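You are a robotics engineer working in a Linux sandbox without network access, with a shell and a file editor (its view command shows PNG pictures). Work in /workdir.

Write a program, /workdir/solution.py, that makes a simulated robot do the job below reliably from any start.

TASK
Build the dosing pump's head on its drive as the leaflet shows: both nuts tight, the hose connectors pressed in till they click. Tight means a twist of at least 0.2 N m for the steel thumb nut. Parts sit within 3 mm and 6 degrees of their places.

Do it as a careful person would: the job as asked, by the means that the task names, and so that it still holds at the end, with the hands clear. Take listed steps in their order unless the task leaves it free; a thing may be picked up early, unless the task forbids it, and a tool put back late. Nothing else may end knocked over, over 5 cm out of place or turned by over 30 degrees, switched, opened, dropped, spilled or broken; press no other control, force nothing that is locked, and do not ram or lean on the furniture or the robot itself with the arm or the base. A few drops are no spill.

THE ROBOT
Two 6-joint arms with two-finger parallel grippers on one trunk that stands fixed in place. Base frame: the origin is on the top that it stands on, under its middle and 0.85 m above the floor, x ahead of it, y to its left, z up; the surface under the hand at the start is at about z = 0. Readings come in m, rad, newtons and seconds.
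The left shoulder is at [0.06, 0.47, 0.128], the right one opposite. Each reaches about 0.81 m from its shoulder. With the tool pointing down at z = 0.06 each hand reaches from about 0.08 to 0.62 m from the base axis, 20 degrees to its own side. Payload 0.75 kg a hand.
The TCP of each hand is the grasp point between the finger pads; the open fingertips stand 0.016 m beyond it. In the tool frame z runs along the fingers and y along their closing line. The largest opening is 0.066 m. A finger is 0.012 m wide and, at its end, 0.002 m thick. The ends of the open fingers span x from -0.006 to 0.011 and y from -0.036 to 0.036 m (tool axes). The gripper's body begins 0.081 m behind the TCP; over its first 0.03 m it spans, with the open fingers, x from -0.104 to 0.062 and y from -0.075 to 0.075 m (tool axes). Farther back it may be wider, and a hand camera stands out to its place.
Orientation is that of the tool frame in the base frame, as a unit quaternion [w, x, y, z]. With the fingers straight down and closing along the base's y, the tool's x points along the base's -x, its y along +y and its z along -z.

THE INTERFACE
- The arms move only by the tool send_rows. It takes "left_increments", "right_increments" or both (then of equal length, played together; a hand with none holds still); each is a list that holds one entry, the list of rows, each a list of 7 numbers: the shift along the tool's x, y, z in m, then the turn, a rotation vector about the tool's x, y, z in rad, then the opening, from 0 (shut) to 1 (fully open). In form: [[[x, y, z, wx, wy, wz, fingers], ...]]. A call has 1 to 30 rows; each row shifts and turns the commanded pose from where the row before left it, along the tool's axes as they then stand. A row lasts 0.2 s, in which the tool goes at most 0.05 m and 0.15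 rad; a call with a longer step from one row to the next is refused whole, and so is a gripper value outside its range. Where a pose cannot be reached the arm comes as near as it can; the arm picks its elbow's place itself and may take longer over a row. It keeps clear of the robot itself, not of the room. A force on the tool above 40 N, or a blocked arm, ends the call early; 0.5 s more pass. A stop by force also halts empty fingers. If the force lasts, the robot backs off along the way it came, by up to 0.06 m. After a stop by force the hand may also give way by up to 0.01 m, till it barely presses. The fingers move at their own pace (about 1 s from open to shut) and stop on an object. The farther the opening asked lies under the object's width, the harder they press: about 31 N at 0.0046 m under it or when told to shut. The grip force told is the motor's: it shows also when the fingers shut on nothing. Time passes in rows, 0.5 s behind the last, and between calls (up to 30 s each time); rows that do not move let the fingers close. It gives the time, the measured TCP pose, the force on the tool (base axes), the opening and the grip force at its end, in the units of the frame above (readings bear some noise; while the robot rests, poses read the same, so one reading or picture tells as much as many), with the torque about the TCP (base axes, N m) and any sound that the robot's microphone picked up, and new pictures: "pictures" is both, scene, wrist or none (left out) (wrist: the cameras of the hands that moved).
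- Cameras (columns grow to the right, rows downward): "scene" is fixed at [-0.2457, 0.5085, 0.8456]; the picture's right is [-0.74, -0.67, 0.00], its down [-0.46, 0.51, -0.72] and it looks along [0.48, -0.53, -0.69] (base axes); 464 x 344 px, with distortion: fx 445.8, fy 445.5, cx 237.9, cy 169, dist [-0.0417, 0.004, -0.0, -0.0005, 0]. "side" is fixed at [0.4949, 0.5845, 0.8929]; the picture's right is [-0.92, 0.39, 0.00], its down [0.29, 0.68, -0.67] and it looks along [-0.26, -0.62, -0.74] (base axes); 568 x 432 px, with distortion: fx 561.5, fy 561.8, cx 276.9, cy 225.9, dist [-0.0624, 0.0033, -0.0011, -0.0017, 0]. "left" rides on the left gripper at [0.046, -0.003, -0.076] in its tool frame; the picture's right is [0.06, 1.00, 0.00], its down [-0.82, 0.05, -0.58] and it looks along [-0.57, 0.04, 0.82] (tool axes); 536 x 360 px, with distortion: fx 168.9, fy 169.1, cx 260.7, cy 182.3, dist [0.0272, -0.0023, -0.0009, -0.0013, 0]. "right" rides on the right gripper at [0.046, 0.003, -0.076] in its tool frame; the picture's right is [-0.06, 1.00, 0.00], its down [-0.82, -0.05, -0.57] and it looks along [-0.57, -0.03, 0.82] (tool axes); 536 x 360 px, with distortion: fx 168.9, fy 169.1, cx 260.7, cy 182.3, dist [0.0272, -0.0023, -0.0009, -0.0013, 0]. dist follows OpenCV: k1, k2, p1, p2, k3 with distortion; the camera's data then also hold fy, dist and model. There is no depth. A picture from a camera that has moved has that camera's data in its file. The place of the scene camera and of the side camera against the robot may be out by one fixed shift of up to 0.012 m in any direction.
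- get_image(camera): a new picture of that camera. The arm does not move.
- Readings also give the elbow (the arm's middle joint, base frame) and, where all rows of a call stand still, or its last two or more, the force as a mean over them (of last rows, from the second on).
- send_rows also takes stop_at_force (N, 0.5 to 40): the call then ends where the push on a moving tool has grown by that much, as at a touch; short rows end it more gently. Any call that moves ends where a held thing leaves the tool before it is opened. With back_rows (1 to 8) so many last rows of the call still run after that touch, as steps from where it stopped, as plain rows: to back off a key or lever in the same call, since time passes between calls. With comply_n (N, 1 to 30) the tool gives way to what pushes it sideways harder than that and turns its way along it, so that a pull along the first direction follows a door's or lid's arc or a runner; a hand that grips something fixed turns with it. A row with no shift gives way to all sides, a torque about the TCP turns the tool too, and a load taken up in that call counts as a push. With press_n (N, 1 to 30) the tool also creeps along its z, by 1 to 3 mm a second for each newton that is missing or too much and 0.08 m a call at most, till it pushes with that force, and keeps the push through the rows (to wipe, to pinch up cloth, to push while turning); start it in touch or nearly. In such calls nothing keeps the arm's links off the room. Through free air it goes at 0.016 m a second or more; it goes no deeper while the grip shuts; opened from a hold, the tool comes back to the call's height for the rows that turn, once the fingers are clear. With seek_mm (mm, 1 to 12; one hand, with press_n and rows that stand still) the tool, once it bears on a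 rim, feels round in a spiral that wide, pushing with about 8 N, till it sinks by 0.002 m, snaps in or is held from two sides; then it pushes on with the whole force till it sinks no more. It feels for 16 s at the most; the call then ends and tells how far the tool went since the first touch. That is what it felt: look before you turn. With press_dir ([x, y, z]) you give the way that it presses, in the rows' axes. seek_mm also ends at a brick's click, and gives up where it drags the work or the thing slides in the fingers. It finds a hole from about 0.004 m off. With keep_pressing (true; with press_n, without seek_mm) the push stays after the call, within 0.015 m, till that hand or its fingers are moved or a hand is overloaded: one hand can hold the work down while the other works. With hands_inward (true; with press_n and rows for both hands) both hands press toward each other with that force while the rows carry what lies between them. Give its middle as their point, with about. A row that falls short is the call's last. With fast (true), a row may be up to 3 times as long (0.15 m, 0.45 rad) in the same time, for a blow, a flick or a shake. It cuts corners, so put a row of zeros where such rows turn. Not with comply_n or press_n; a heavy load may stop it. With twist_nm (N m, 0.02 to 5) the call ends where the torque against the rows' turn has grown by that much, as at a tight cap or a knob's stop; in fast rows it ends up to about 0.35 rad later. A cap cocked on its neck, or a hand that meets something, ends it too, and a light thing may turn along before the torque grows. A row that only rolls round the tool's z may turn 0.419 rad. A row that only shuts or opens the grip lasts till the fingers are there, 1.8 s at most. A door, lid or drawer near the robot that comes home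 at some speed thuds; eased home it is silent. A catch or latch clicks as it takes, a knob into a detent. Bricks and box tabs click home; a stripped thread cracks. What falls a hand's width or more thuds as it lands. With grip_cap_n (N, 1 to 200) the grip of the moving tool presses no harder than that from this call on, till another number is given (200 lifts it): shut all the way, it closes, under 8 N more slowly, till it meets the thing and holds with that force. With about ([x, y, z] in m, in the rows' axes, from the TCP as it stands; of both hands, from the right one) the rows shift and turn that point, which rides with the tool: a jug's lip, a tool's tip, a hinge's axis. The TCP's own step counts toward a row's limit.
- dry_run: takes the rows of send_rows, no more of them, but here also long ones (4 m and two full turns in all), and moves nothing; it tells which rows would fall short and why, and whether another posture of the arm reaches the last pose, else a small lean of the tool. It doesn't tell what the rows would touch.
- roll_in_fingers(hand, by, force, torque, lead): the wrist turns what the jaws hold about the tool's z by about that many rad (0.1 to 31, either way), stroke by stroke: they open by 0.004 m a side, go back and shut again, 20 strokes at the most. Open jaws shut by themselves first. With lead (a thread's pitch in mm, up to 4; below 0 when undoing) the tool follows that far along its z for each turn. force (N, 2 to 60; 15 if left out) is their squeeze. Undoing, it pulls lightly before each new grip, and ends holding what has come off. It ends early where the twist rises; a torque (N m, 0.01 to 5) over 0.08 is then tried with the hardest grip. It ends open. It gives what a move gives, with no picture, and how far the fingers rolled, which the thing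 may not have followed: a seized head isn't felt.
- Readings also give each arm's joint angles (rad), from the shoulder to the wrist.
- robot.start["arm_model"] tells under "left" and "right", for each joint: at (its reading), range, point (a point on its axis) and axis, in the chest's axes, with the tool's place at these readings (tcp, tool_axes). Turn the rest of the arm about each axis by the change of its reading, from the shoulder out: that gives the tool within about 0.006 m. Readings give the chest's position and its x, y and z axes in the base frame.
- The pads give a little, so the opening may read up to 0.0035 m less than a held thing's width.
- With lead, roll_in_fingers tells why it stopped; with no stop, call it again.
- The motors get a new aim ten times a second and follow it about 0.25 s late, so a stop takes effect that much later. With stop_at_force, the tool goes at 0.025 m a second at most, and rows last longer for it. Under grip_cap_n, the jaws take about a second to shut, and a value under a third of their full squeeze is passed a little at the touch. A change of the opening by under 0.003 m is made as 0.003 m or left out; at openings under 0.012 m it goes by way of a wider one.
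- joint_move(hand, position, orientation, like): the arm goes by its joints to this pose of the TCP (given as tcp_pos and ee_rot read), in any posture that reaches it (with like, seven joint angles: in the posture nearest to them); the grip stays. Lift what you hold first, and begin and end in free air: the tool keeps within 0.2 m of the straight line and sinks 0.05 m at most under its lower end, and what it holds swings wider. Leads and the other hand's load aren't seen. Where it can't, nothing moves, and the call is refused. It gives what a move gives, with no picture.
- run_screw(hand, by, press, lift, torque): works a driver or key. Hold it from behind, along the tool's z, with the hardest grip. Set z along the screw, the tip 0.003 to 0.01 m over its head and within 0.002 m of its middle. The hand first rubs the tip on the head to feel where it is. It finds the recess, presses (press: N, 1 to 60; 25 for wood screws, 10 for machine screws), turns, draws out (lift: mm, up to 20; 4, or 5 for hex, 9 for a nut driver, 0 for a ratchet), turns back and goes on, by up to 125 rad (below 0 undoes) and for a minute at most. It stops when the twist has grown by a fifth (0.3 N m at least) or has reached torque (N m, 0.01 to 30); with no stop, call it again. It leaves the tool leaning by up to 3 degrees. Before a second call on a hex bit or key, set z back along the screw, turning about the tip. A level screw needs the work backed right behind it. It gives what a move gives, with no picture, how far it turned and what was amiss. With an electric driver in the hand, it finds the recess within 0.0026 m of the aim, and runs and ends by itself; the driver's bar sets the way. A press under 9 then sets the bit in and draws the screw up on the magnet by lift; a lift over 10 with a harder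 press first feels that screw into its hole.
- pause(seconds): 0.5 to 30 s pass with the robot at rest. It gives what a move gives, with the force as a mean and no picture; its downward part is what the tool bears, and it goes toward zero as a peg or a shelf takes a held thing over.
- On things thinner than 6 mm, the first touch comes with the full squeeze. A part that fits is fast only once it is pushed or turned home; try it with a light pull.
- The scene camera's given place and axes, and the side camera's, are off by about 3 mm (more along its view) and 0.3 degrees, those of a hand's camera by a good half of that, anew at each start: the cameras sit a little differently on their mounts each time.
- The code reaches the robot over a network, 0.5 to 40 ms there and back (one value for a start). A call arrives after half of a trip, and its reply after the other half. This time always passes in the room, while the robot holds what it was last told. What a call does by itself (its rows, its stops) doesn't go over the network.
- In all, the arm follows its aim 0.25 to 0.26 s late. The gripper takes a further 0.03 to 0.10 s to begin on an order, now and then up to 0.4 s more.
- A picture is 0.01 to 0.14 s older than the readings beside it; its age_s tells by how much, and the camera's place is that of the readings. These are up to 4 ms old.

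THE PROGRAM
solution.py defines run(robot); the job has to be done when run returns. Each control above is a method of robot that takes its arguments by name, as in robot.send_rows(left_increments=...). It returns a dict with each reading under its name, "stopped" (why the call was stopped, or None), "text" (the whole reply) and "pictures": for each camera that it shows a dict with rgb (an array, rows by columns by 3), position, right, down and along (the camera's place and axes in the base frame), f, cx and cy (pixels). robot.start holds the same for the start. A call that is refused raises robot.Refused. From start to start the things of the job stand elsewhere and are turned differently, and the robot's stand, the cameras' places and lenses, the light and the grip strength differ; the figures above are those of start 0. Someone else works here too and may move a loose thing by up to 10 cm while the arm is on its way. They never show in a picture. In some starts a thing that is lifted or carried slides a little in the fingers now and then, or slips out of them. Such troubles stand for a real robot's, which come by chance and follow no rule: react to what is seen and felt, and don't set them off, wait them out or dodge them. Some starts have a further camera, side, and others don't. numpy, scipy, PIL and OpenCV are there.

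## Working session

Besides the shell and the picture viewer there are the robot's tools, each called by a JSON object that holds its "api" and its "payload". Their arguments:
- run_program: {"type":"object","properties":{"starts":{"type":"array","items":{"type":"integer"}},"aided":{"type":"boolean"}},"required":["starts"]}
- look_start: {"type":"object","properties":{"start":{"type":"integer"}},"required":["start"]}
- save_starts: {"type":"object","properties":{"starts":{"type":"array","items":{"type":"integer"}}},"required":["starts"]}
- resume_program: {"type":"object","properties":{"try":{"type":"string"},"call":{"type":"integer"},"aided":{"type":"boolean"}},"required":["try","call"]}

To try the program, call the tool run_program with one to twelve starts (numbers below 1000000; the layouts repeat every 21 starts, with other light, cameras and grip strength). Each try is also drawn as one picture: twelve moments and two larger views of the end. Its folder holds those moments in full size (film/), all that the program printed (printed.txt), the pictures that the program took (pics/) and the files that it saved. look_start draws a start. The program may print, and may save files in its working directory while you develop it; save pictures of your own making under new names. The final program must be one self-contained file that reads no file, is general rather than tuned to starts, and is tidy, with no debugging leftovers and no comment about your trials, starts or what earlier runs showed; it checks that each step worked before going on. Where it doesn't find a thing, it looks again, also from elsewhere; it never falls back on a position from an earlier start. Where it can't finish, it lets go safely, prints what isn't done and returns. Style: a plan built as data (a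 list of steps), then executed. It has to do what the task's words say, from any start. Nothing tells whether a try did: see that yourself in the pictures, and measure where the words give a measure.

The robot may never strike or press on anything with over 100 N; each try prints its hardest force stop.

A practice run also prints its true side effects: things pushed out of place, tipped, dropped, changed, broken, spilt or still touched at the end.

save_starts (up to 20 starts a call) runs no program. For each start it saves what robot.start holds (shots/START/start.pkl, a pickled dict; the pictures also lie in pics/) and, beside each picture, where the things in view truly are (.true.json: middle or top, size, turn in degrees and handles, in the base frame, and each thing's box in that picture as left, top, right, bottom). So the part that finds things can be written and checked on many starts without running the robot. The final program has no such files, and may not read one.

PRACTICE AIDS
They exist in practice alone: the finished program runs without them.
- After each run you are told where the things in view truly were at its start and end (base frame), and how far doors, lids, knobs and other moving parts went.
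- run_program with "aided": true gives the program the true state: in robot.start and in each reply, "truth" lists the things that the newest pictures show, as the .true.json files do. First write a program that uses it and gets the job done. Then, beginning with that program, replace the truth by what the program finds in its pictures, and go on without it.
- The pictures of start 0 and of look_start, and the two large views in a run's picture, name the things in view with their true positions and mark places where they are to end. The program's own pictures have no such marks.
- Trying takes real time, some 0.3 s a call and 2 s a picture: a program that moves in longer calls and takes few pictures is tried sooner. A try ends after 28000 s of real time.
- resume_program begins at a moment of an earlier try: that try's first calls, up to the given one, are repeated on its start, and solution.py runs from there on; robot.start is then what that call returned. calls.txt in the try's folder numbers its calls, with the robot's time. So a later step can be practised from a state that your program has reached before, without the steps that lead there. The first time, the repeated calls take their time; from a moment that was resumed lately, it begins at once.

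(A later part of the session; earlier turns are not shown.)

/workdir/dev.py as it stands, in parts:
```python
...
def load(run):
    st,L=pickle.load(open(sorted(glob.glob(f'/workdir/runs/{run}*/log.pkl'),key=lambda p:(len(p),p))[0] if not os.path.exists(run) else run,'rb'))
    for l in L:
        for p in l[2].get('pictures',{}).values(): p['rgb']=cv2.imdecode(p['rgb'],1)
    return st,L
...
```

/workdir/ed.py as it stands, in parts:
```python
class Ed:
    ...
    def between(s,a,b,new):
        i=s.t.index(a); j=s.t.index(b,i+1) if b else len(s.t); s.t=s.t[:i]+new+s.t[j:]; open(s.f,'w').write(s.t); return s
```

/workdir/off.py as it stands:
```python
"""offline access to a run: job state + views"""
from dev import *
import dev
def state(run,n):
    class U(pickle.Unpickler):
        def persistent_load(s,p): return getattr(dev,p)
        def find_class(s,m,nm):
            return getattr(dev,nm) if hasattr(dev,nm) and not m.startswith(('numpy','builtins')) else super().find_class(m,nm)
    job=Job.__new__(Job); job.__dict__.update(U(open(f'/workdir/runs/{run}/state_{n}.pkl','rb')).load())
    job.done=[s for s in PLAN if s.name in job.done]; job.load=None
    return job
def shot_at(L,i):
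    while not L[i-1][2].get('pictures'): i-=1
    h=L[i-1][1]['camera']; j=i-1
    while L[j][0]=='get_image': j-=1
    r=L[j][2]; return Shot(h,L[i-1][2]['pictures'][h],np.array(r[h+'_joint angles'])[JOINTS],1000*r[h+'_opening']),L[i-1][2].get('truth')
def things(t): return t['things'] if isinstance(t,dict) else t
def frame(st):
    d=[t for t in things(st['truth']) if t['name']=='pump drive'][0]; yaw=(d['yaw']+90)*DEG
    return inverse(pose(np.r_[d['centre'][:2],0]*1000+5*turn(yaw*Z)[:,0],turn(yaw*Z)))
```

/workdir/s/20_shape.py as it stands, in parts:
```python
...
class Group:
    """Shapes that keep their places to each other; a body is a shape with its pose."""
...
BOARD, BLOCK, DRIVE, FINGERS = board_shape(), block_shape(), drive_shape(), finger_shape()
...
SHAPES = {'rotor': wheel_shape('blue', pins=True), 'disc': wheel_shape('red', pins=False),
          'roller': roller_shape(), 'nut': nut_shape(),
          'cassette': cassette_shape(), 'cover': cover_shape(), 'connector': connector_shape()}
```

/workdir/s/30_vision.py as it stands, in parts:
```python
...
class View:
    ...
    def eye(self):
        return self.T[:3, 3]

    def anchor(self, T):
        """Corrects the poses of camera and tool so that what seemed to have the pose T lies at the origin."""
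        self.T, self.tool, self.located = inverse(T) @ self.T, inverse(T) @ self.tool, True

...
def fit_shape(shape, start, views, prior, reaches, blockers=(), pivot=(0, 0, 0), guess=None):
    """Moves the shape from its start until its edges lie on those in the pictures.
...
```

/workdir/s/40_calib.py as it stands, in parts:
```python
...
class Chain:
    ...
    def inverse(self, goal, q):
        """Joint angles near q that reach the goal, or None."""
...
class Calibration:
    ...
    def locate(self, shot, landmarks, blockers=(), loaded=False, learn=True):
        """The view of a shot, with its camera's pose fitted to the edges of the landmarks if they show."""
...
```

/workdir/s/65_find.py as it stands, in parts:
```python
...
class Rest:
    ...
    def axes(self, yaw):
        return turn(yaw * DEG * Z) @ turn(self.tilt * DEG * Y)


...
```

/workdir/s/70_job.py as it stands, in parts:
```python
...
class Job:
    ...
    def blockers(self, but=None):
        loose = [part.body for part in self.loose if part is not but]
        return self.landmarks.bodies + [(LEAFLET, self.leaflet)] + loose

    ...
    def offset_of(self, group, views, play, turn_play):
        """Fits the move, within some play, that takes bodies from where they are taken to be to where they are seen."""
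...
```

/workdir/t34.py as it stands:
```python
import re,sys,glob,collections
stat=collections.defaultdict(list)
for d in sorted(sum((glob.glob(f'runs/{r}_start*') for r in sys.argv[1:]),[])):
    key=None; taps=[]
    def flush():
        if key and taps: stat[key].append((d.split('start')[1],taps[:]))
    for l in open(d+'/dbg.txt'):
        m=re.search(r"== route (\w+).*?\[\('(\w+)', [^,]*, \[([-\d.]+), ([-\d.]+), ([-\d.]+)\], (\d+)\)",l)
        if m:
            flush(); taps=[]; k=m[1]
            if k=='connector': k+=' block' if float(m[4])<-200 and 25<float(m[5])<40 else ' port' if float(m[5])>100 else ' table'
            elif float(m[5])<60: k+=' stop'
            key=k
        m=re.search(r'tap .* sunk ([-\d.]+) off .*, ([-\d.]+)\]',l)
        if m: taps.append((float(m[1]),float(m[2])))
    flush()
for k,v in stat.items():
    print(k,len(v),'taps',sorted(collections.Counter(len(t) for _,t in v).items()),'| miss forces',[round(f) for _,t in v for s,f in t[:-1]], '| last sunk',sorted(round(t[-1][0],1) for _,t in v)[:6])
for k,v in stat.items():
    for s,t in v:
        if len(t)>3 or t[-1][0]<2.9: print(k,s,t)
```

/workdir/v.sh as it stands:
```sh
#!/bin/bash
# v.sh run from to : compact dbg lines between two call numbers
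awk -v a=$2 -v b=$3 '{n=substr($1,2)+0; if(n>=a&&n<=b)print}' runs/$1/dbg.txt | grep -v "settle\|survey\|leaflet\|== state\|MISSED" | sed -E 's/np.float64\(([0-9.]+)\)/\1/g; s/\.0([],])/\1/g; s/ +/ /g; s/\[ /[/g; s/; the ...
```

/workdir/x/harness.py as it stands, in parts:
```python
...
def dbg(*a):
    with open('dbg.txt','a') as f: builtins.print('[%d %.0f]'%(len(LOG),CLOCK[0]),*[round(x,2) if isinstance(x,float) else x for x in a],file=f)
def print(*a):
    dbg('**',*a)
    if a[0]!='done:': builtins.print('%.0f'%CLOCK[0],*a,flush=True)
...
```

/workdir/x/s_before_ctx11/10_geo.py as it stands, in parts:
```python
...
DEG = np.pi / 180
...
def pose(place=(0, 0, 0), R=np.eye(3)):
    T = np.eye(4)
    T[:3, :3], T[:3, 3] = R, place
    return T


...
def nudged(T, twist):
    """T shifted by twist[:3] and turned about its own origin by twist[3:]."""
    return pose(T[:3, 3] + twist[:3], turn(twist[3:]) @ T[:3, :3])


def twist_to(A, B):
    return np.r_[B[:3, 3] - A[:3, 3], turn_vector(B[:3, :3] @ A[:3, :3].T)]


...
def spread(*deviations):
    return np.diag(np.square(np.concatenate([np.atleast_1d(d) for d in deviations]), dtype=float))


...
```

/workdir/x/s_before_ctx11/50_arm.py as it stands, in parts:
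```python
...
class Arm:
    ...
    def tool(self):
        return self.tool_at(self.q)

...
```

```bash
cd /workdir && cat > tt.py <<'E'
import re,sys,glob,collections,numpy as np
stat=collections.defaultdict(list)
for d in sorted(sum((glob.glob(f'runs/{r}_start*') for r in ('031','032')),[])):
    key=None; last=None; n=0
    for l in open(d+'/dbg.txt'):
        m=re.search(r"== route (\w+).*?\[\('(\w+)', [^,]*, \[([-\d.]+), ([-\d.]+), ([-\d.]+)\], (\d+)\)",l)
        if m:
            k=m[1]; n=0
            if k=='connector': k+=' block' if float(m[4])<-200 and 25<float(m[5])<40 else ' port' if float(m[5])>100 else ' table'
            elif float(m[5])<60: k+=' stop'
            key=k; hand=m[2]; lean=m[6]
        m=re.search(r'TRUE-est \[\s*([-\d.]+)\s+([-\d.]+)\s+([-\d.]+)\s*\]',l)
        if m: last=[float(x) for x in m.groups()]
        m=re.search(r'tap .* sunk ([-\d.]+) off \[\s*([-\d.]+)\s+([-\d.]+)\s*\]',l)
        if m:
            n+=1
            if float(m[1])>3: stat[key].append((d.split('start')[1],hand,lean,n,float(m[2]),float(m[3]),*last))
for k,v in stat.items():
    a=np.array([x[4:] for x in v]); print(k,len(v),'off mean',a.mean(0).round(2),'sd',a.std(0).round(2))
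for x in stat['cassette']: print(x)
E
python3 tt.py
```

```text
rotor 24 off mean [-0.12  0.08 -0.07 -0.5   0.35] sd [0.29 0.31 0.55 0.54 0.36]
roller 96 off mean [-0.03 -0.08 -0.16 -0.04 -0.05] sd [0.56 0.49 0.63 0.64 0.77]
disc 24 off mean [-0.04 -0.33 -0.05  0.19 -0.04] sd [0.27 0.26 0.39 0.48 0.33]
cassette 24 off mean [-0.46  0.16  0.4  -0.28 -0.55] sd [0.43 0.6  0.53 0.74 0.53]
cover 24 off mean [ 0.07 -0.09  0.1  -0.25  0.44] sd [0.35 0.42 0.59 0.66 0.45]
nut 47 off mean [ 0.09  0.21  0.24 -0.65 -0.11] sd [0.42 0.43 1.74 1.03 0.46]
connector block 45 off mean [-0.24  0.14 -0.16 -0.04 -0.06] sd [0.76 0.96 0.97 0.82 0.72]
connector port 42 off mean [-0.08 -0.02 -0.26 -0.61  0.19] sd [0.38 0.18 0.57 0.88 0.52]
('50', 'left', '35', 1, -0.1, -0.9, -0.7, 0.7, -0.0)
('54', 'left', '28', 1, -0.2, 0.4, 1.2, -0.5, 0.5)
('57', 'left', '35', 1, -0.5, 0.8, 0.6, -0.8, -0.8)
('59', 'left', '35', 1, 0.0, 0.1, 0.1, -0.2, -0.9)
('61', 'left', '35', 1, 0.3, 0.7, 0.6, -0.8, -0.3)
('65', 'left', '35', 4, -0.9, 0.2, 0.8, -0.0, -0.1)
('67', 'left', '35', 4, -0.5, -0.1, 0.4, -0.9, -0.9)
('68', 'right', '35', 1, 0.0, -0.4, -0.0, 1.3, -0.4)
('72', 'left', '35', 2, -1.1, -0.8, 0.2, 0.5, -1.4)
('74', 'left', '35', 1, -0.7, -1.0, -0.3, -0.2, 0.3)
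('79', 'left', '35', 1, -0.6, -0.4, 0.4, 0.4, -0.6)
('81', 'left', '35', 2, -0.8, -0.4, 0.5, 0.4, 0.0)
('75', 'left', '28', 2, -0.5, 0.9, 0.3, -0.9, -0.1)
('82', 'left', '35', 7, 0.0, 1.1, -0.1, -1.0, -0.3)
('83', 'left', '35', 1, -0.1, 0.4, 0.1, -0.4, -0.6)
('84', 'right', '35', 1, -0.2, 0.3, 0.4, -1.1, -0.8)
('85', 'left', '35', 12, -0.8, 0.7, -0.0, -1.0, -0.2)
('87', 'left', '35', 1, -0.9, 0.1, 1.8, -0.0, -1.7)
('90', 'left', '35', 1, -0.9, 0.6, 0.8, -0.5, -0.8)
('91', 'right', '12', 2, -1.0, 0.8, 0.9, 0.2, -1.2)
('94', 'right', '28', 1, 0.4, 0.0, -0.3, 0.1, -0.3)
('95', 'right', '35', 1, -0.9, -0.2, 0.8, -0.0, -1.2)
('97', 'left', '35', 1, -0.1, -0.2, 0.1, 0.3, -1.1)
('98', 'left', '35', 10, -0.9, 1.1, 1.0, -2.3, -0.4)
```

```bash
cd /workdir && mkdir -p x/s_before_ctx12 && cp s/*.py x/s_before_ctx12/ && cat ed.py && python3 - <<'E'
from ed import Ed
e=Ed('70_job.py')
e.between("# Where a part is aimed beside the seat's middle","# How a part may have slid","")
E
grep -n "AIMS\|How a part may have slid" s/70_job.py; sed -n 34,46p s/70_job.py
```

```text
class Ed:
    def __init__(s,f): s.f='/workdir/s/'+f if '/' not in f else f; s.t=open(s.f).read()
    def rep(s,a,b):
        assert s.t.count(a)==1,(s.t.count(a),a); s.t=s.t.replace(a,b); open(s.f,'w').write(s.t); return s
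    def between(s,a,b,new):
        i=s.t.index(a); j=s.t.index(b,i+1) if b else len(s.t); s.t=s.t[:i]+new+s.t[j:]; open(s.f,'w').write(s.t); return s
41:# How a part may have slid in the fingers: how far down, how far along the pads, and how far it has turned.
430:        for aim in AIMS:
SURVEY = {'left': [(20, 195, 0), (105, 215, 0), (-80, 195, 0), (-90, 80, 0), (-165, 230, -20)],
          'right': [(20, -175, 0), (-90, -25, 0), (15, -5, 0), (90, -15, 0), (110, -160, 0), (90, -300, 0),
                    (-30, -320, 0), (-90, -200, 0), (-175, -220, -25), (-170, -90, -25)]}
PARKED = {'left': pose((330, 440, 270), facing(0)), 'right': pose((330, -440, 270), facing(0))}     # base frame
# The tops of mounted parts, on which a part that has slipped may come to lie.
TOPS = {'rotor': 79.8, 'disc': 105.6, 'cassette': 109.0, 'cover': 115.0}

# How a part may have slid in the fingers: how far down, how far along the pads, and how far it has turned.
SLIDES = [(0, 0, 0), (3, 0, 0), (7, 0, 0), (-3, 0, 0), (0, 3, 0), (0, -3, 0), (1, 0, .2), (1, 0, -.2)]
HOME = 2.2          # a part that is no higher over its place than this is all the way down
TIGHT = .2          # the least twist of a tight nut, in N m
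STROKE = 2.85       # how far the wrist rolls either way
FREE_STROKES = 6    # that a nut takes at least before it bears on the cover
```

```bash
cd /workdir && ./v.sh 032_start85 935 975 200; echo; ./v.sh 032_start97 1555 1590 200
```

```text
[936 624] == route connector 1 pressed in [-58.9 -356.8 6.9] [('right', 7.8, [-95, -235, 28], 48), ('right', 4, [-52, -47, 117], 0)] dry 393
[940 656] refit 0.19 0.91/54 0.70/55 [-1. -0.6 -0. ] [0.4 -0.2 0.3]
[942 657] refit 0.0 0.82/57 [-0.1 -0.7 -0. ] [0.1 -0. -0.5]
[942 657] grip miss [0.9 0.3 1.1] 3.5 TRUE-est [2.5 1. 0.1] tilt 91/89
[944 658] refit 0.0 0.83/57 [-0.1 0.2 -0.2] [0.4 -0.1 -0.1]
[944 658] grip miss [0.8 -0.4 0.4] -1.5 TRUE-est [2.5 0.8 0.3] tilt 91/89
[945 659] gripped 12.0 32.8
[947 661] load 0.0 fit 0.88/34 [-0.3 0.1 0.2] [-0.1 -0.3 0.1] at [-60.6 -358.3 35.7] TRUE-est [3.1 1.3 0.3] tilt 91/89
[951 666] load 0.83 h0.97/62 fit 0.64/34 [-0.2 0.1 -0.1] [-0.1 0. 0.2] at [-94. -235. 50.6] TRUE-est [1.2 -1.2 0.4] tilt 2/1
[953 667] load 0.79 h0.98/61 fit 0.72/34 [-0.6 0. 0.1] [0.1 0.2 -0.1] at [-96.5 -235.1 42.9] TRUE-est [1.7 -1.2 0.1] tilt 3/0
[955 668] load 0.81 h0.97/60 fit 0.69/34 [-0.5 -0.1 -0. ] [0.2 0.2 -0.4] at [-94.3 -235.3 42.8] TRUE-est [1.5 -0.9 0.2] tilt 3/1
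[957 670] load 0.81 h0.92/55 fit 0.46/24 [0.2 0.1 0.1] [0.3 -0.1 -0.6] at [-98.7 -231.5 31.8] TRUE-est [0.7 0.2 0.2] tilt 24/1
[957 670] slid 0.50 [0. 0.1 0.2] -2 TRUE-est [0.8 0.1 0.1] tilt 24/3
[957 670] tap (0, 0) sunk 6.47 off [-3.7 3.9] [-1.8, 3.3, 4.9]
[959 671] load 0.76 h0.96/61 fit 0.66/34 [0.2 0.1 0.1] [0.1 -0.2 -0.2] at [-97.6 -231.6 39.6] TRUE-est [0.6 0.3 0.4] tilt 24/1
[961 672] load 0.79 h0.98/61 fit 0.66/34 [0. -0. 0.1] [-0. -0.2 0. ] at [-94.5 -234.3 43.2] TRUE-est [0.6 0. 0.8] tilt 25/0
[963 674] load 0.81 h0.98/60 fit 0.67/36 [0.4 -0.1 0.2] [0.1 -0.4 -0.1] at [-95.7 -236.4 40.9] TRUE-est [-0.1 0.1 1.1] tilt 25/0
[965 675] load 0.8 h0.98/61 fit 0.67/34 [-0.1 0. 0.1] [0.2 -0.3 -0.4] at [-95.7 -236. 42.6] TRUE-est [0.9 -0.3 0.4] tilt 26/0
[967 676] load 0.78 h0.93/54 fit 0.58/31 [0.6 -0. 0.2] [-0.1 -0.1 0.1] at [-96.1 -234.4 35.6] TRUE-est [0.2 0.1 1.4] tilt 29/0
[967 676] tap (0, 0) sunk 2.74 off [-1.1 1. ] [-1.4, -2.9, 16.9]
[969 677] load 0.78 h0.94/55 fit 0.56/31 [0.4 0. 0.1] [0. -0. -0.] at [-96.2 -233.8 35.8] TRUE-est [0.3 -0.5 1.2] tilt 29/1
[971 679] load 0.77 h0.91/57 fit 0.38/28 [0.2 -0.2 0.1] [0.2 -0. -0.3] at [-97.7 -231.7 34.4] TRUE-est [-0.3 0.3 0.6] tilt 38/1
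[971 679] slid 0.54 [-1.3 -0. -1. ] 1 TRUE-est [0.1 0.3 -1.3] tilt 38/1
[972 680] !! stopped in row 4 (right hand): the held thing left the tool
[972 680] ** setback: the right arm was stopped (stopped in row 4 (right hand): the held thing left the tool

[1555 787] load 0.8 h0.97/36 fit 0.78/31 [-0.6 -0. -0.1] [0.3 0.5 -0.5] at [-95.1 -236. 42.6] TRUE-est [-0.9 2. 0.4] tilt 8/0
[1557 789] load 0.8 h0.91/25 fit 0.80/27 [-0.6 -0.1 -0.2] [0.7 0.3 -1.1] at [-93.4 -234.7 37.1] TRUE-est [-1.6 1.7 0.9] tilt 9/1
[1557 789] tap (0, 0) sunk 1.23 off [1.6 0.7] [-4, -0.7, 22.7]
[1559 790] load 0.88 h0.98/53 fit 0.69/31 [-0.6 -0.1 -0.2] [0.6 0.3 -0.9] at [-92.8 -235.2 45.3] TRUE-est [-2.2 1.2 0.7] tilt 9/1
[1561 791] load 0.84 h0.98/39 fit 0.65/32 [-0.2 -0. -0.1] [0.7 0.2 -1.2] at [-94.3 -235.6 42.2] TRUE-est [-1.7 1.6 0.8] tilt 10/0
[1563 793] load 0.73 h0.86/26 fit 0.77/27 [-0.6 -0. -0.2] [0.7 0.1 -1.2] at [-93.6 -235.1 36.7] TRUE-est [-2.4 2.1 1.3] tilt 11/1
[1563 793] tap (0.7, 0) sunk 1.58 off [1.4 0.3] [-5.6, 0.8, 21.8]
[1565 794] load 0.89 h0.97/52 fit 0.67/31 [-0.6 0. -0.2] [0.7 0.3 -1.1] at [-94. -235.8 45.5] TRUE-est [-2. 1.8 0.5] tilt 11/0
[1567 795] load 0.82 h0.98/33 fit 0.67/31 [-0.6 0. -0.2] [0.7 0.2 -1.2] at [-96.3 -235.3 42.8] TRUE-est [-1.7 1.3 1.2] tilt 11/0
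[1569 796] load 0.7 h0.79/26 fit 0.71/27 [-0.8 -0. -0.2] [0.8 -0.1 -1.3] at [-93.4 -236.1 36.3] TRUE-est [-1.6 2.1 1.7] tilt 16/1
[1569 796] tap (-0.7, 0) sunk 2.03 off [1.6 -0.7] [-5, 0, 21.1]
[1571 798] load 0.87 h0.97/53 fit 0.54/31 [0.3 -0.1 0. ] [0.7 0.4 -1.1] at [-92.5 -236.4 44. ] TRUE-est [-1.5 1.4 2. ] tilt 16/1
[1571 798] slid 0.81 [-1.3 -0.1 -1. ] 10 TRUE-est [-2.1 2. 0.2] tilt 16/9
[1573 799] load 0.9 h0.98/56 fit 0.79/33 [-0.1 0. -0. ] [0. 0.2 -0.1] at [-93.6 -234.9 45. ] TRUE-est [-2.4 1.9 -0. ] tilt 11/4
[1575 801] load 0.9 h0.99/55 fit 0.83/33 [-0. 0. 0.] [0.1 0.2 -0.2] at [-93.6 -234.6 45.1] TRUE-est [-1.4 1.6 -0.1] tilt 11/4
[1577 802] load 0.91 h0.99/57 fit 0.83/33 [-0.1 0. 0. ] [-0. 0.2 0.1] at [-93.5 -234.3 45.2] TRUE-est [-1.5 1.3 -0.2] tilt 11/4
[1578 803] ** setback: the right arm was stopped (out of reach)
[1580 804] load 0.89 fit 0.83/33 [-0. 0. 0.1] [0.1 0.2 -0.2] at [-92.1 -230.2 76.1] TRUE-est [-1.9 1.2 -0.1] tilt 11/4
```

```bash
cd /workdir && cat t15.py | head -30; python3 t15.py 032_start85:955,957,961,965 s=2 cols=2; ./v.sh 032_start97 1520 1556 200
```

```text
"""t15.py run:idx[,idx..] ... -> v/a.png crops"""
from dev import *
import dev
opt={a.split('=')[0]:eval(a.split('=')[1]) for a in sys.argv[1:] if '=' in a}
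crop=opt.get('crop',(170,150,370,330)); s=opt.get('s',2.2); ims=[]
for a in sys.argv[1:]:
    if '=' in a: continue
    run,idx=a.split(':'); st,L=load(run)
    for i in map(int,idx.split(',')):
        while not L[i-1][2].get('pictures'): i-=1
        im=list(L[i-1][2]['pictures'].values())[0]['rgb'][::-1,::-1,::-1]
        if crop: im=im[crop[1]:crop[3],crop[0]:crop[2]]
        im=cv2.resize(im,None,fx=s,fy=s,interpolation=cv2.INTER_CUBIC); cv2.putText(im,f'{run[-7:]} {i}',(4,14),0,.5,(0,255,255),1); ims.append(im)
sheet(ims,'v/a.png',opt.get('cols',3),1,rot=False)
[1529 759] == route connector 2 pressed in [-54.7 -216.8 14.8] [('right', 7.6, [-95, -235, 28], 42), ('right', 3.9, [-50, 45, 117], 0)] dry 898
[1533 770] refit 0.73 0.98/53 0.83/49 [-0.1 0.1 -0. ] [-0.2 -0.1 0.5]
[1535 772] refit 0.79 0.99/51 [0.1 -0. -0.1] [-0. -0. 0.]
[1535 772] grip miss [-0. 1.4 0.1] 3.5 TRUE-est [-0.3 -0.3 0.3] tilt 91/90
[1536 773] gripped 12.4 31.9
[1538 774] load 0.89 fit 0.96/32 [-0.3 -0. -0.2] [0.3 0.4 -0.4] at [-57.1 -217.5 42.6] TRUE-est [0.1 -0.5 1.4] tilt 91/90
[1541 779] load 0.88 h0.98/59 fit 0.79/32 [-0.1 0. -0. ] [0.2 0.1 -0.2] at [-95.1 -234.3 52.6] TRUE-est [-0.9 1.3 0.4] tilt 1/0
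[1543 780] load 0.81 h0.97/29 fit 0.79/32 [-0.1 0. -0. ] [0.2 0.4 -0.4] at [-95.9 -235. 41.6] TRUE-est [-1.1 1. 0.4] tilt 1/0
[1545 782] load 0.78 h0.97/38 fit 0.82/32 [-0.1 0. -0.1] [0.2 0.4 -0.3] at [-95.3 -236.8 41.9] TRUE-est [-1.7 0.8 0.1] tilt 1/0
[1547 783] load 0.82 h0.96/38 fit 0.82/32 [-0. 0. -0.1] [0.1 0.2 -0.2] at [-94.4 -233.2 42.9] TRUE-est [-1.6 1.2 0.1] tilt 1/0
[1549 784] load 0.8 h0.92/29 fit 0.87/27 [-0.6 -0.1 -0.1] [0.4 0.3 -0.7] at [-92. -236.6 37.1] TRUE-est [-1. 1.6 -0.1] tilt 7/1
[1549 784] tap (0, 0) sunk 1.24 off [3. -1.2] [-3.2, 0.6, 20.2]
[1551 785] load 0.88 h0.98/55 fit 0.82/31 [-0.6 -0.1 -0.2] [0.2 0.5 -0.3] at [-90.8 -236.4 45.3] TRUE-est [-1.2 1.4 0.7] tilt 7/1
[1553 786] load 0.84 h0.97/40 fit 0.75/32 [-0.5 -0. -0.2] [0.2 0.1 -0.4] at [-94.7 -236.4 42.7] TRUE-est [-1.3 1.4 0.3] tilt 8/1
[1555 787] load 0.8 h0.97/36 fit 0.78/31 [-0.6 -0. -0.1] [0.3 0.5 -0.5] at [-95.1 -236. 42.6] TRUE-est [-0.9 2. 0.4] tilt 8/0
```

View /workdir/v/a.png

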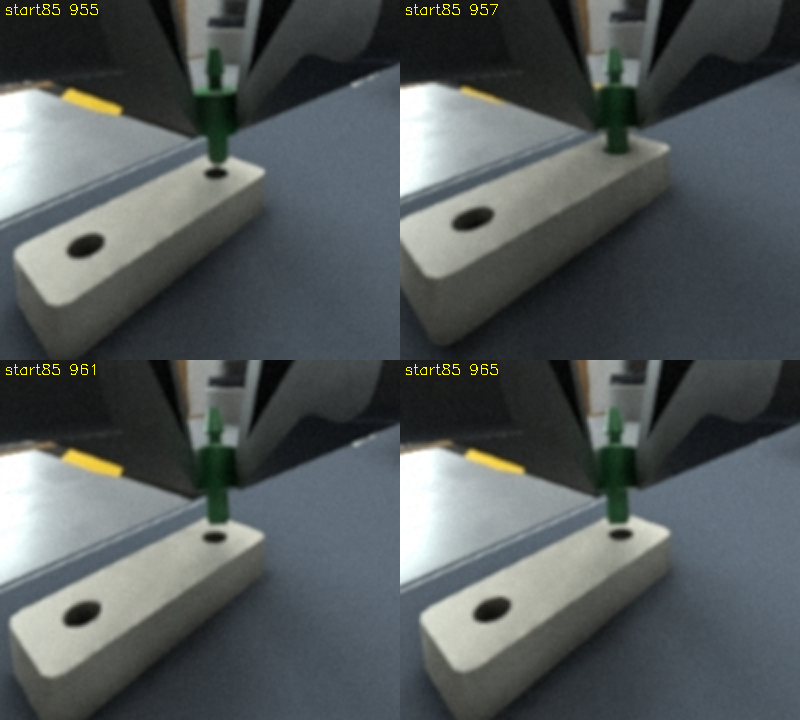

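```bash
cd /workdir && cat > tt.py <<'E'
from off import *
def test(run,n,i0,at,idx):
    job=state(run,n); st,L=load(run)
    def view_at(i):
        shot,tr=shot_at(L,i)
        v=job.calibration.locate(shot,job.landmarks,[],True,learn=False)
        o=job.offset_of(Group([(BLOCK,np.eye(4))]),[v],1.5,.03)
        if o.firm: v.anchor(o.T)
        return v
    v=view_at(i0); hold=inverse(v.tool)@pose(at); sh=SHAPES['connector']; centre=np.array([0,0,-2.])
    for i in idx:
        view=view_at(i); axes=np.kron(np.eye(2),view.tool[:3,:3]); start=view.tool@hold
        def fit_within(prior, down=0, along=0, pitch=0):
            slide = np.r_[along * view.tool[:3, 0] - down * Z, pitch * view.tool[:3, 1]]
            guess = nudged(start @ pose(centre), slide) @ pose(-centre)
            return fit_shape(sh, start, [view], prior, (5, 3, 2, 1.5), job.blockers(), centre, guess)
        f=fit_within(axes @ spread([1.2, .5, .8], [.03, .05, .04]) @ axes.T)
        prior = axes @ spread([2, .7, 1], [.04, .25, .05]) @ axes.T + spread([0, 0, 6], [0] * 3)
        out=[]
        for p in (-.45,-.3,-.15,0,.15,.3,.45):
            g=fit_within(prior,0,0,p); e=axes.T@twist_to(start@pose(centre),g.T@pose(centre))
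            out.append(f'{g.score:.2f}@{e[4]/DEG:.0f}({e[0]:.1f},{e[2]:.1f})')
        print(i,f'{f.score:.2f}/{f.count}',*out)
test('032_start85',12,955,(-94.3,-235.3,42.8),(953,955,959,961,963,965))
test('032_start97',13,1547,(-94.4,-233.2,42.9),(1543,1545,1547,1551,1553,1555,1559,1561,1565,1567,1571))
E
python3 tt.py
```

```text
953 0.69/35 0.71@-1(-0.2,0.3) 0.72@-1(-0.1,0.3) 0.72@-1(-0.1,0.3) 0.72@-1(-0.1,0.3) 0.72@-1(-0.1,0.4) 0.72@-1(-0.1,0.3) 0.73@0(-0.2,0.2)
955 0.72/33 0.71@3(-0.2,0.1) 0.71@2(-0.2,0.1) 0.71@2(-0.2,0.1) 0.71@3(-0.3,0.1) 0.71@3(-0.3,0.1) 0.71@3(-0.3,0.1) 0.71@3(-0.3,0.1)
959 0.62/37 0.61@-0(0.6,0.4) 0.61@-0(0.6,0.5) 0.61@-0(0.5,0.4) 0.61@-0(0.6,0.5) 0.61@-0(0.6,0.4) 0.61@-0(0.5,0.5) 0.61@-0(0.6,0.5)
961 0.66/36 0.63@-1(0.4,0.5) 0.63@-1(0.4,0.5) 0.63@-1(0.4,0.5) 0.64@-2(0.5,0.6) 0.65@-1(0.4,0.5) 0.66@0(0.4,0.4) 0.66@0(0.3,0.4)
963 0.68/37 0.65@-1(0.7,0.7) 0.66@-1(0.6,0.7) 0.65@-1(0.6,0.7) 0.66@-1(0.6,0.7) 0.65@-1(0.6,0.7) 0.65@-1(0.6,0.7) 0.65@-1(0.6,0.7)
965 0.65/36 0.63@-3(0.5,0.6) 0.63@-3(0.5,0.6) 0.64@-3(0.4,0.5) 0.77@7(-0.3,-0.0) 0.64@1(0.1,0.1) 0.64@-3(0.5,0.6) 0.67@2(0.1,0.2)
1543 0.84/32 0.89@1(0.0,-0.8) 0.89@1(0.0,-0.8) 0.89@1(0.0,-0.8) 0.89@1(0.0,-0.8) 0.89@1(0.0,-0.8) 0.89@1(0.0,-0.8) 0.89@1(0.0,-0.8)
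1545 0.83/32 0.84@1(-0.1,-0.1) 0.84@1(-0.1,-0.1) 0.84@1(-0.1,-0.1) 0.84@1(-0.1,-0.0) 0.84@1(-0.1,-0.1) 0.84@1(-0.1,-0.1) 0.84@1(-0.1,-0.0)
1547 0.84/32 0.84@0(-0.0,-0.2) 0.84@0(-0.0,-0.2) 0.84@0(-0.0,-0.2) 0.84@1(-0.0,-0.2) 0.84@0(-0.0,-0.2) 0.84@1(-0.0,-0.2) 0.84@0(-0.0,-0.2)
1551 0.83/32 0.85@4(-0.4,-0.7) 0.85@4(-0.3,-0.7) 0.86@4(-0.3,-0.7) 0.86@4(-0.3,-0.7) 0.86@4(-0.3,-0.7) 0.86@4(-0.3,-0.9) 0.85@4(-0.4,-0.7)
1553 0.76/32 0.79@4(-0.5,-0.6) 0.80@4(-0.5,-0.6) 0.80@4(-0.5,-0.6) 0.80@4(-0.5,-0.6) 0.80@4(-0.5,-0.6) 0.80@4(-0.3,-0.7) 0.79@4(-0.5,-0.6)
1555 0.81/32 0.80@4(-0.5,-0.6) 0.80@4(-0.4,-0.6) 0.80@4(-0.4,-0.6) 0.80@4(-0.4,-0.6) 0.80@4(-0.4,-0.6) 0.79@5(-0.4,-0.6) 0.80@4(-0.4,-0.6)
1559 0.75/32 0.83@6(-0.7,-0.8) 0.84@6(-0.7,-0.8) 0.83@6(-0.7,-0.8) 0.84@6(-0.7,-0.8) 0.84@7(-0.7,-0.8) 0.84@7(-0.7,-0.8) 0.83@6(-0.7,-0.8)
1561 0.65/32 0.81@6(-0.7,-0.6) 0.80@6(-0.7,-0.6) 0.81@6(-0.7,-0.6) 0.81@6(-0.7,-0.6) 0.81@6(-0.7,-0.6) 0.81@6(-0.7,-0.6) 0.80@6(-0.7,-0.6)
1565 0.66/32 0.83@6(-0.8,-0.8) 0.83@6(-0.8,-0.8) 0.83@7(-0.8,-0.8) 0.83@7(-0.8,-0.8) 0.83@6(-0.7,-0.8) 0.83@7(-0.7,-0.8) 0.83@6(-0.8,-0.8)
1567 0.70/32 0.78@6(-0.8,-0.7) 0.78@6(-0.8,-0.7) 0.78@6(-0.8,-0.7) 0.78@6(-0.9,-0.7) 0.78@6(-0.9,-0.7) 0.78@6(-0.8,-0.7) 0.78@6(-0.8,-0.7)
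1571 0.56/32 0.77@6(-0.9,-0.9) 0.78@6(-1.0,-0.9) 0.75@5(-0.9,-0.8) 0.75@5(-0.9,-0.8) 0.80@8(-1.1,-0.9) 0.67@6(-0.1,-0.4) 0.80@8(-1.1,-0.9)
```

```bash
cd /workdir && grep -n "def connector_shape" -A22 s/20_shape.py; sed -n 1,135p s/20_shape.py
```

```text
265:def connector_shape():
266-    """The origin is its middle; the plug points down and the barb up, and the collar lies between them."""
267-    s = Shape()
268-    s.rim((0, 0, -18.15), 2.45, -Z, 'green', None, 8)
269-    s.barrel((0, 0), (-16, 3.45), (-9.5, 3.45), 'green', 4)
270-    s.rim((0, 0, -8.3), 6.8, -Z, 'green', None, 20)
271-    s.barrel((0, 0), (-7, 6.8), (3, 6.8), 'green', 7)
272-    s.rim((0, 0, 4.4), 6.8, Z, 'green', None, 20)
273-    s.barrel((0, 0), (5, 2.25), (8, 2.25), 'green', 2)
274-    s.barrel((0, 0), (10, 3.5), (17, 2), 'green', 5)
275-    s.rim((0, 0, 18.15), 1.4, Z, 'green', None, 6)
276-    for radius, low, high in ((3.45, -17.5, -8), (6.8, -8.3, 4.4), (2.1, 4, 17.5), (2.7, 9.5, 12.5)):
277-        s.post((0, 0), radius, low, high)
278-    return s
279-
280-
281-def finger_shape():
282-    """The outline of the open fingers' ends as the hand's camera sees it, in the tool frame."""
283-    s = Shape()
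284-    lines = [((-4, 34.56, 16), (-12.5, 35.98, -18), (0, -1, 0), 20),
285-             ((8.14, 37, 17), (12.97, 48.5, -8), (1, 1, 0), 20),
286-             ((-2, 33.73, 18.3), (3, 33.87, 18.8), (0, -1, 0), 4)]
287-    for (a, b, out, count), mirror in product(lines, ([1, 1, 1], [1, -1, 1])):


# ------------------------------------------------------------------------------------ shapes

# How the inner side of an edge differs from its outer side, as weights on red, green, blue and pure green.
CUES = {'bright': (1 / 3, 1 / 3, 1 / 3, 0), 'dark': (-1 / 3, -1 / 3, -1 / 3, 0), 'red': (1, -.5, -.5, 0),
        'green': (0, 0, 0, 1.3), 'blue': (-.5, -.5, 1, 0), 'not red': (-.8, 0, 0, 0),
        'not blue': (0, 0, -.8, 0), 'cream': (.6, .4, -.3, 0), 'any': (0, 0, 0, 0), 'stripe': (0, 0, 0, 0)}
CUE = {name: i for i, name in enumerate(CUES)} | {None: -1}
CUE_WEIGHTS = np.array(list(CUES.values()), np.float32)


class Shape:
    """Edges that show in a picture, and solids that hide things and stand in the hand's way.

    An edge lies between two faces. It has one cue for when it is the outline (one face shows) and
    one for when it is a crease (both show).
    """

    def __init__(self):
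        self.edges, self.barrels, self.boxes, self.posts = np.zeros((0, 14)), [], [], []

    def _add(self, points, along, face, side, outline, crease):
        columns = [np.broadcast_to(v, points.shape) for v in (points, along, face, side)]
        cues = np.broadcast_to([CUE[outline], CUE[crease]], (len(points), 2))
        self.edges = np.vstack([self.edges, np.hstack(columns + [cues])])

    def line(self, a, b, face, side, outline, crease, count):
        a, b = np.array(a, float), np.array(b, float)
        self._add(a + (np.arange(count)[:, None] + .5) / count * (b - a), unit(b - a), face, side, outline, crease)

    def rim(self, centre, radius, face, outline, crease, count, arc=(0, 2 * np.pi), outward=1):
        a = arc[0] + (np.arange(count) + .5) / count * (arc[1] - arc[0])
        out = np.c_[np.cos(a), np.sin(a), 0 * a]
        self._add(centre + radius * out, np.cross(Z, out), face, outward * out, outline, crease)

    def spot(self, centre, radius, face, cue, count):
        """A round mark or hole in a flat face."""
        self.rim(centre, radius, face, None, cue, count, outward=1e-3)

    def border(self, corners, z, face, outline, crease, counts, trim, outward=1):
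        for i, (a, b) in enumerate(zip(corners, corners[1:] + corners[:1])):
            a, b = np.r_[a, z], np.r_[b, z]
            along = unit(b - a)
            self.line(a + trim * along, b - trim * along, face, outward * np.cross(along, Z), outline, crease,
                      counts[i % len(counts)])

    def barrel(self, centre, low, high, cue, count):
        """The two outlines of an upright round wall; low and high are (z, radius)."""
        share = (np.arange(count) + .5) / count
        z, radius = (np.array(low) + share[:, None] * np.subtract(high, low)).T
        self.barrels.append((np.array(centre, float), z, radius, (high[1] - low[1]) / (high[0] - low[0]), CUE[cue]))

    def box(self, low, high):
        self.boxes.append((np.minimum(low, high).astype(float), np.maximum(low, high).astype(float)))

    def post(self, centre, radius, low, high):
        self.posts.append((np.array(centre, float), radius, low, high))

    def contour(self, eye):
        """Edge points that face the eye: their places, directions, outward directions and cues."""
        points, along, face, side = np.hsplit(self.edges[:, :12], 4)
        sight = unit(eye - points)
        flat = np.linalg.norm(side, axis=1) < .5
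        a = (face * sight).sum(1)
        b = np.where(flat, a, (side * sight).sum(1))
        both = (a > 0) & (b > 0)
        cue = np.where(both, self.edges[:, 13], np.where((a > 0) | (b > 0), self.edges[:, 12], -1))
        cue[(abs(a) < .1) | (abs(b) < .08)] = -1
        rows = [np.c_[points, along, np.where(both[:, None], unit(side), face + side), cue]]
        for centre, z, radius, slope, cue in self.barrels:
            away = eye[:2] - centre
            cosine = (radius + slope * (eye[2] - z)) / max(length(away), 1e-6)
            for sign in (1, -1):
                a = heading(away) + sign * np.arccos(np.clip(cosine, -1, 1))
                out = np.c_[np.cos(a), np.sin(a), 0 * a]
                rows.append(np.c_[centre + radius[:, None] * out[:, :2], z, Z + slope * out, out,
                                  np.where(abs(cosine) < .9, cue, -1)])
        rows = np.vstack(rows)
        rows = rows[rows[:, 9] >= 0]
        if (plain := rows[:, 9] == CUE['green']).any():     # all of one colour: only its outline shows
            beside = rows[:, :3] + unit(rows[:, 6:9])
            rows = rows[~(plain & self.hides(beside + 50 * unit(beside - eye), eye, -.2))]
        return rows[:, :3], rows[:, 3:6], rows[:, 6:9], rows[:, 9].astype(int)

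    def hides(self, points, eye, margin):
        sight = eye - points
        sight[abs(sight) < 1e-9] = 1e-9
        hidden = np.zeros(len(points), bool)
        for low, high in self.boxes:
            a, b = (low - margin - points) / sight, (high + margin - points) / sight
            hidden |= np.minimum(np.maximum(a, b).min(1), 1) > np.maximum(np.minimum(a, b).max(1), 0) + 1e-6
        for centre, radius, low, high in self.posts:
            off = points[:, :2] - centre
            square, mixed = (sight[:, :2] ** 2).sum(1), (off * sight[:, :2]).sum(1)
            root = np.sqrt(np.maximum(mixed ** 2 - square * ((off ** 2).sum(1) - (radius + margin) ** 2), 0))
            a, b = (low - margin - points[:, 2]) / sight[:, 2], (high + margin - points[:, 2]) / sight[:, 2]
            enter = np.maximum((-mixed - root) / square, np.minimum(a, b))
            leave = np.minimum((-mixed + root) / square, np.maximum(a, b))
            hidden |= np.minimum(leave, 1) > np.maximum(enter, 0) + 1e-6
        return hidden

    def distance(self, points):
        """How far each point is from the solids; negative inside."""
        beyond = [np.maximum(low - points, points - high) for low, high in self.boxes]
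        beyond += [np.c_[np.linalg.norm(points[:, :2] - centre, axis=1) - radius,
                         np.maximum(low - points[:, 2], points[:, 2] - high)]
                   for centre, radius, low, high in self.posts]
        return np.min([np.linalg.norm(np.maximum(b, 0), axis=1) + np.minimum(b.max(1), 0) for b in beyond], axis=0)

    @cached_property
    def bounds(self):
        return self.skin.min(0), self.skin.max(0)

    @cached_property
    def skin(self):
        """Points on the solids' edges."""
        ring = np.c_[np.cos(np.arange(12) * np.pi / 6), np.sin(np.arange(12) * np.pi / 6)]
        points = [np.c_[centre + radius * ring, np.full(12, z)]
                  for centre, radius, low, high in self.posts for z in (low, high)]
        for low, high in self.boxes:
            steps = [np.linspace(a, b, min(int((b - a) / 14) + 2, 12)) for a, b in zip(low, high)]
            points.append(np.array(list(product(steps[0], steps[1], (low[2], high[2])))))
        return np.vstack(points)


class Group:
    """Shapes that keep their places to each other; a body is a shape with its pose."""

    def __init__(self, bodies):
        self.bodies = bodies

    def contour(self, eye):
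        pieces = []
        for shape, T in self.bodies:
```

```bash
cd /workdir && cat >> t34.py <<'E'
for k,v in stat.items():
    print(k,'success (sunk,force):',sorted((round(f),round(s)) for _,t in v for s,f in t[-1:] if s>2.9)[::max(1,len(v)//24)])
E
python3 t34.py 031 032 | grep success
```

```text
rotor success (sunk,force): [(0, 6), (0, 9), (2, 7), (3, 6), (3, 6), (3, 6), (3, 7), (3, 7), (3, 7), (3, 7), (3, 7), (3, 7), (3, 8), (3, 8), (4, 5), (4, 6), (4, 6), (4, 6), (4, 7), (4, 7), (4, 8), (5, 5), (5, 7), (12, 3)]
roller success (sunk,force): [(0, 8), (2, 6), (2, 8), (3, 6), (3, 6), (3, 7), (3, 7), (3, 7), (3, 7), (3, 8), (4, 4), (4, 6), (4, 6), (4, 6), (4, 6), (4, 6), (4, 7), (4, 7), (4, 7), (4, 7), (4, 7), (4, 7), (4, 8), (4, 8)]
disc success (sunk,force): [(0, 5), (3, 6), (3, 6), (3, 6), (3, 7), (3, 7), (3, 7), (3, 7), (3, 7), (3, 8), (4, 5), (4, 6), (4, 6), (4, 6), (4, 6), (4, 6), (4, 6), (4, 7), (4, 7), (4, 7), (4, 7), (4, 9), (5, 5), (9, 5)]
cassette success (sunk,force): [(-3, 7), (-2, 6), (-2, 6), (-1, 10), (0, 3), (0, 4), (0, 7), (0, 9), (0, 9), (0, 9), (0, 10), (1, 3), (1, 4), (1, 5), (1, 6), (1, 7), (1, 8), (1, 9), (1, 9), (2, 3), (2, 5), (2, 6), (2, 6), (3, 9)]
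cover success (sunk,force): [(-4, 10), (0, 7), (0, 9), (0, 10), (1, 7), (1, 11), (2, 4), (2, 6), (2, 6), (2, 7), (2, 9), (2, 10), (3, 5), (3, 5), (3, 6), (3, 7), (3, 7), (3, 7), (3, 9), (3, 9), (4, 7), (4, 7), (4, 8), (4, 9)]
nut success (sunk,force): [(1, 5), (3, 5), (3, 5), (4, 4), (4, 5), (4, 5), (4, 5), (4, 5), (4, 6), (4, 6), (5, 4), (5, 4), (5, 4), (5, 5), (5, 5), (5, 5), (5, 5), (5, 5), (6, 4), (6, 5), (6, 5), (6, 5), (6, 5), (7, 5), (8, 5), (8, 5), (9, 5), (9, 5), (10, 6), (12, 5), (12, 5), (12, 5), (12, 5), (12, 5), (12, 5), (12, 5), (13, 4), (13, 4), (13, 5), (13, 5), (13, 5), (13, 5), (14, 4), (14, 4), (14, 5), (15, 4), (17, 6)]
connector block success (sunk,force): [(3, 6), (3, 6), (3, 6), (3, 7), (3, 7), (3, 7), (3, 8), (3, 8), (3, 8), (4, 6), (4, 7), (4, 7), (4, 7), (4, 7), (4, 7), (4, 7), (4, 8), (4, 8), (4, 8), (4, 8), (4, 8), (5, 7)]
connector port success (sunk,force): [(5, 3), (6, 3), (6, 4), (7, 3), (7, 3), (7, 6), (8, 3), (8, 3), (8, 3), (8, 3), (8, 4), (8, 4), (8, 4), (8, 5), (9, 3), (9, 4), (9, 4), (9, 4), (9, 4), (9, 4), (9, 4), (9, 4), (9, 4), (9, 5), (9, 5), (9, 6), (10, 4), (10, 4), (10, 4), (10, 4), (10, 5), (10, 5), (11, 4), (11, 5), (11, 5), (11, 5), (12, 4), (12, 4), (12, 5), (12, 5), (12, 6), (13, 5)]
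```

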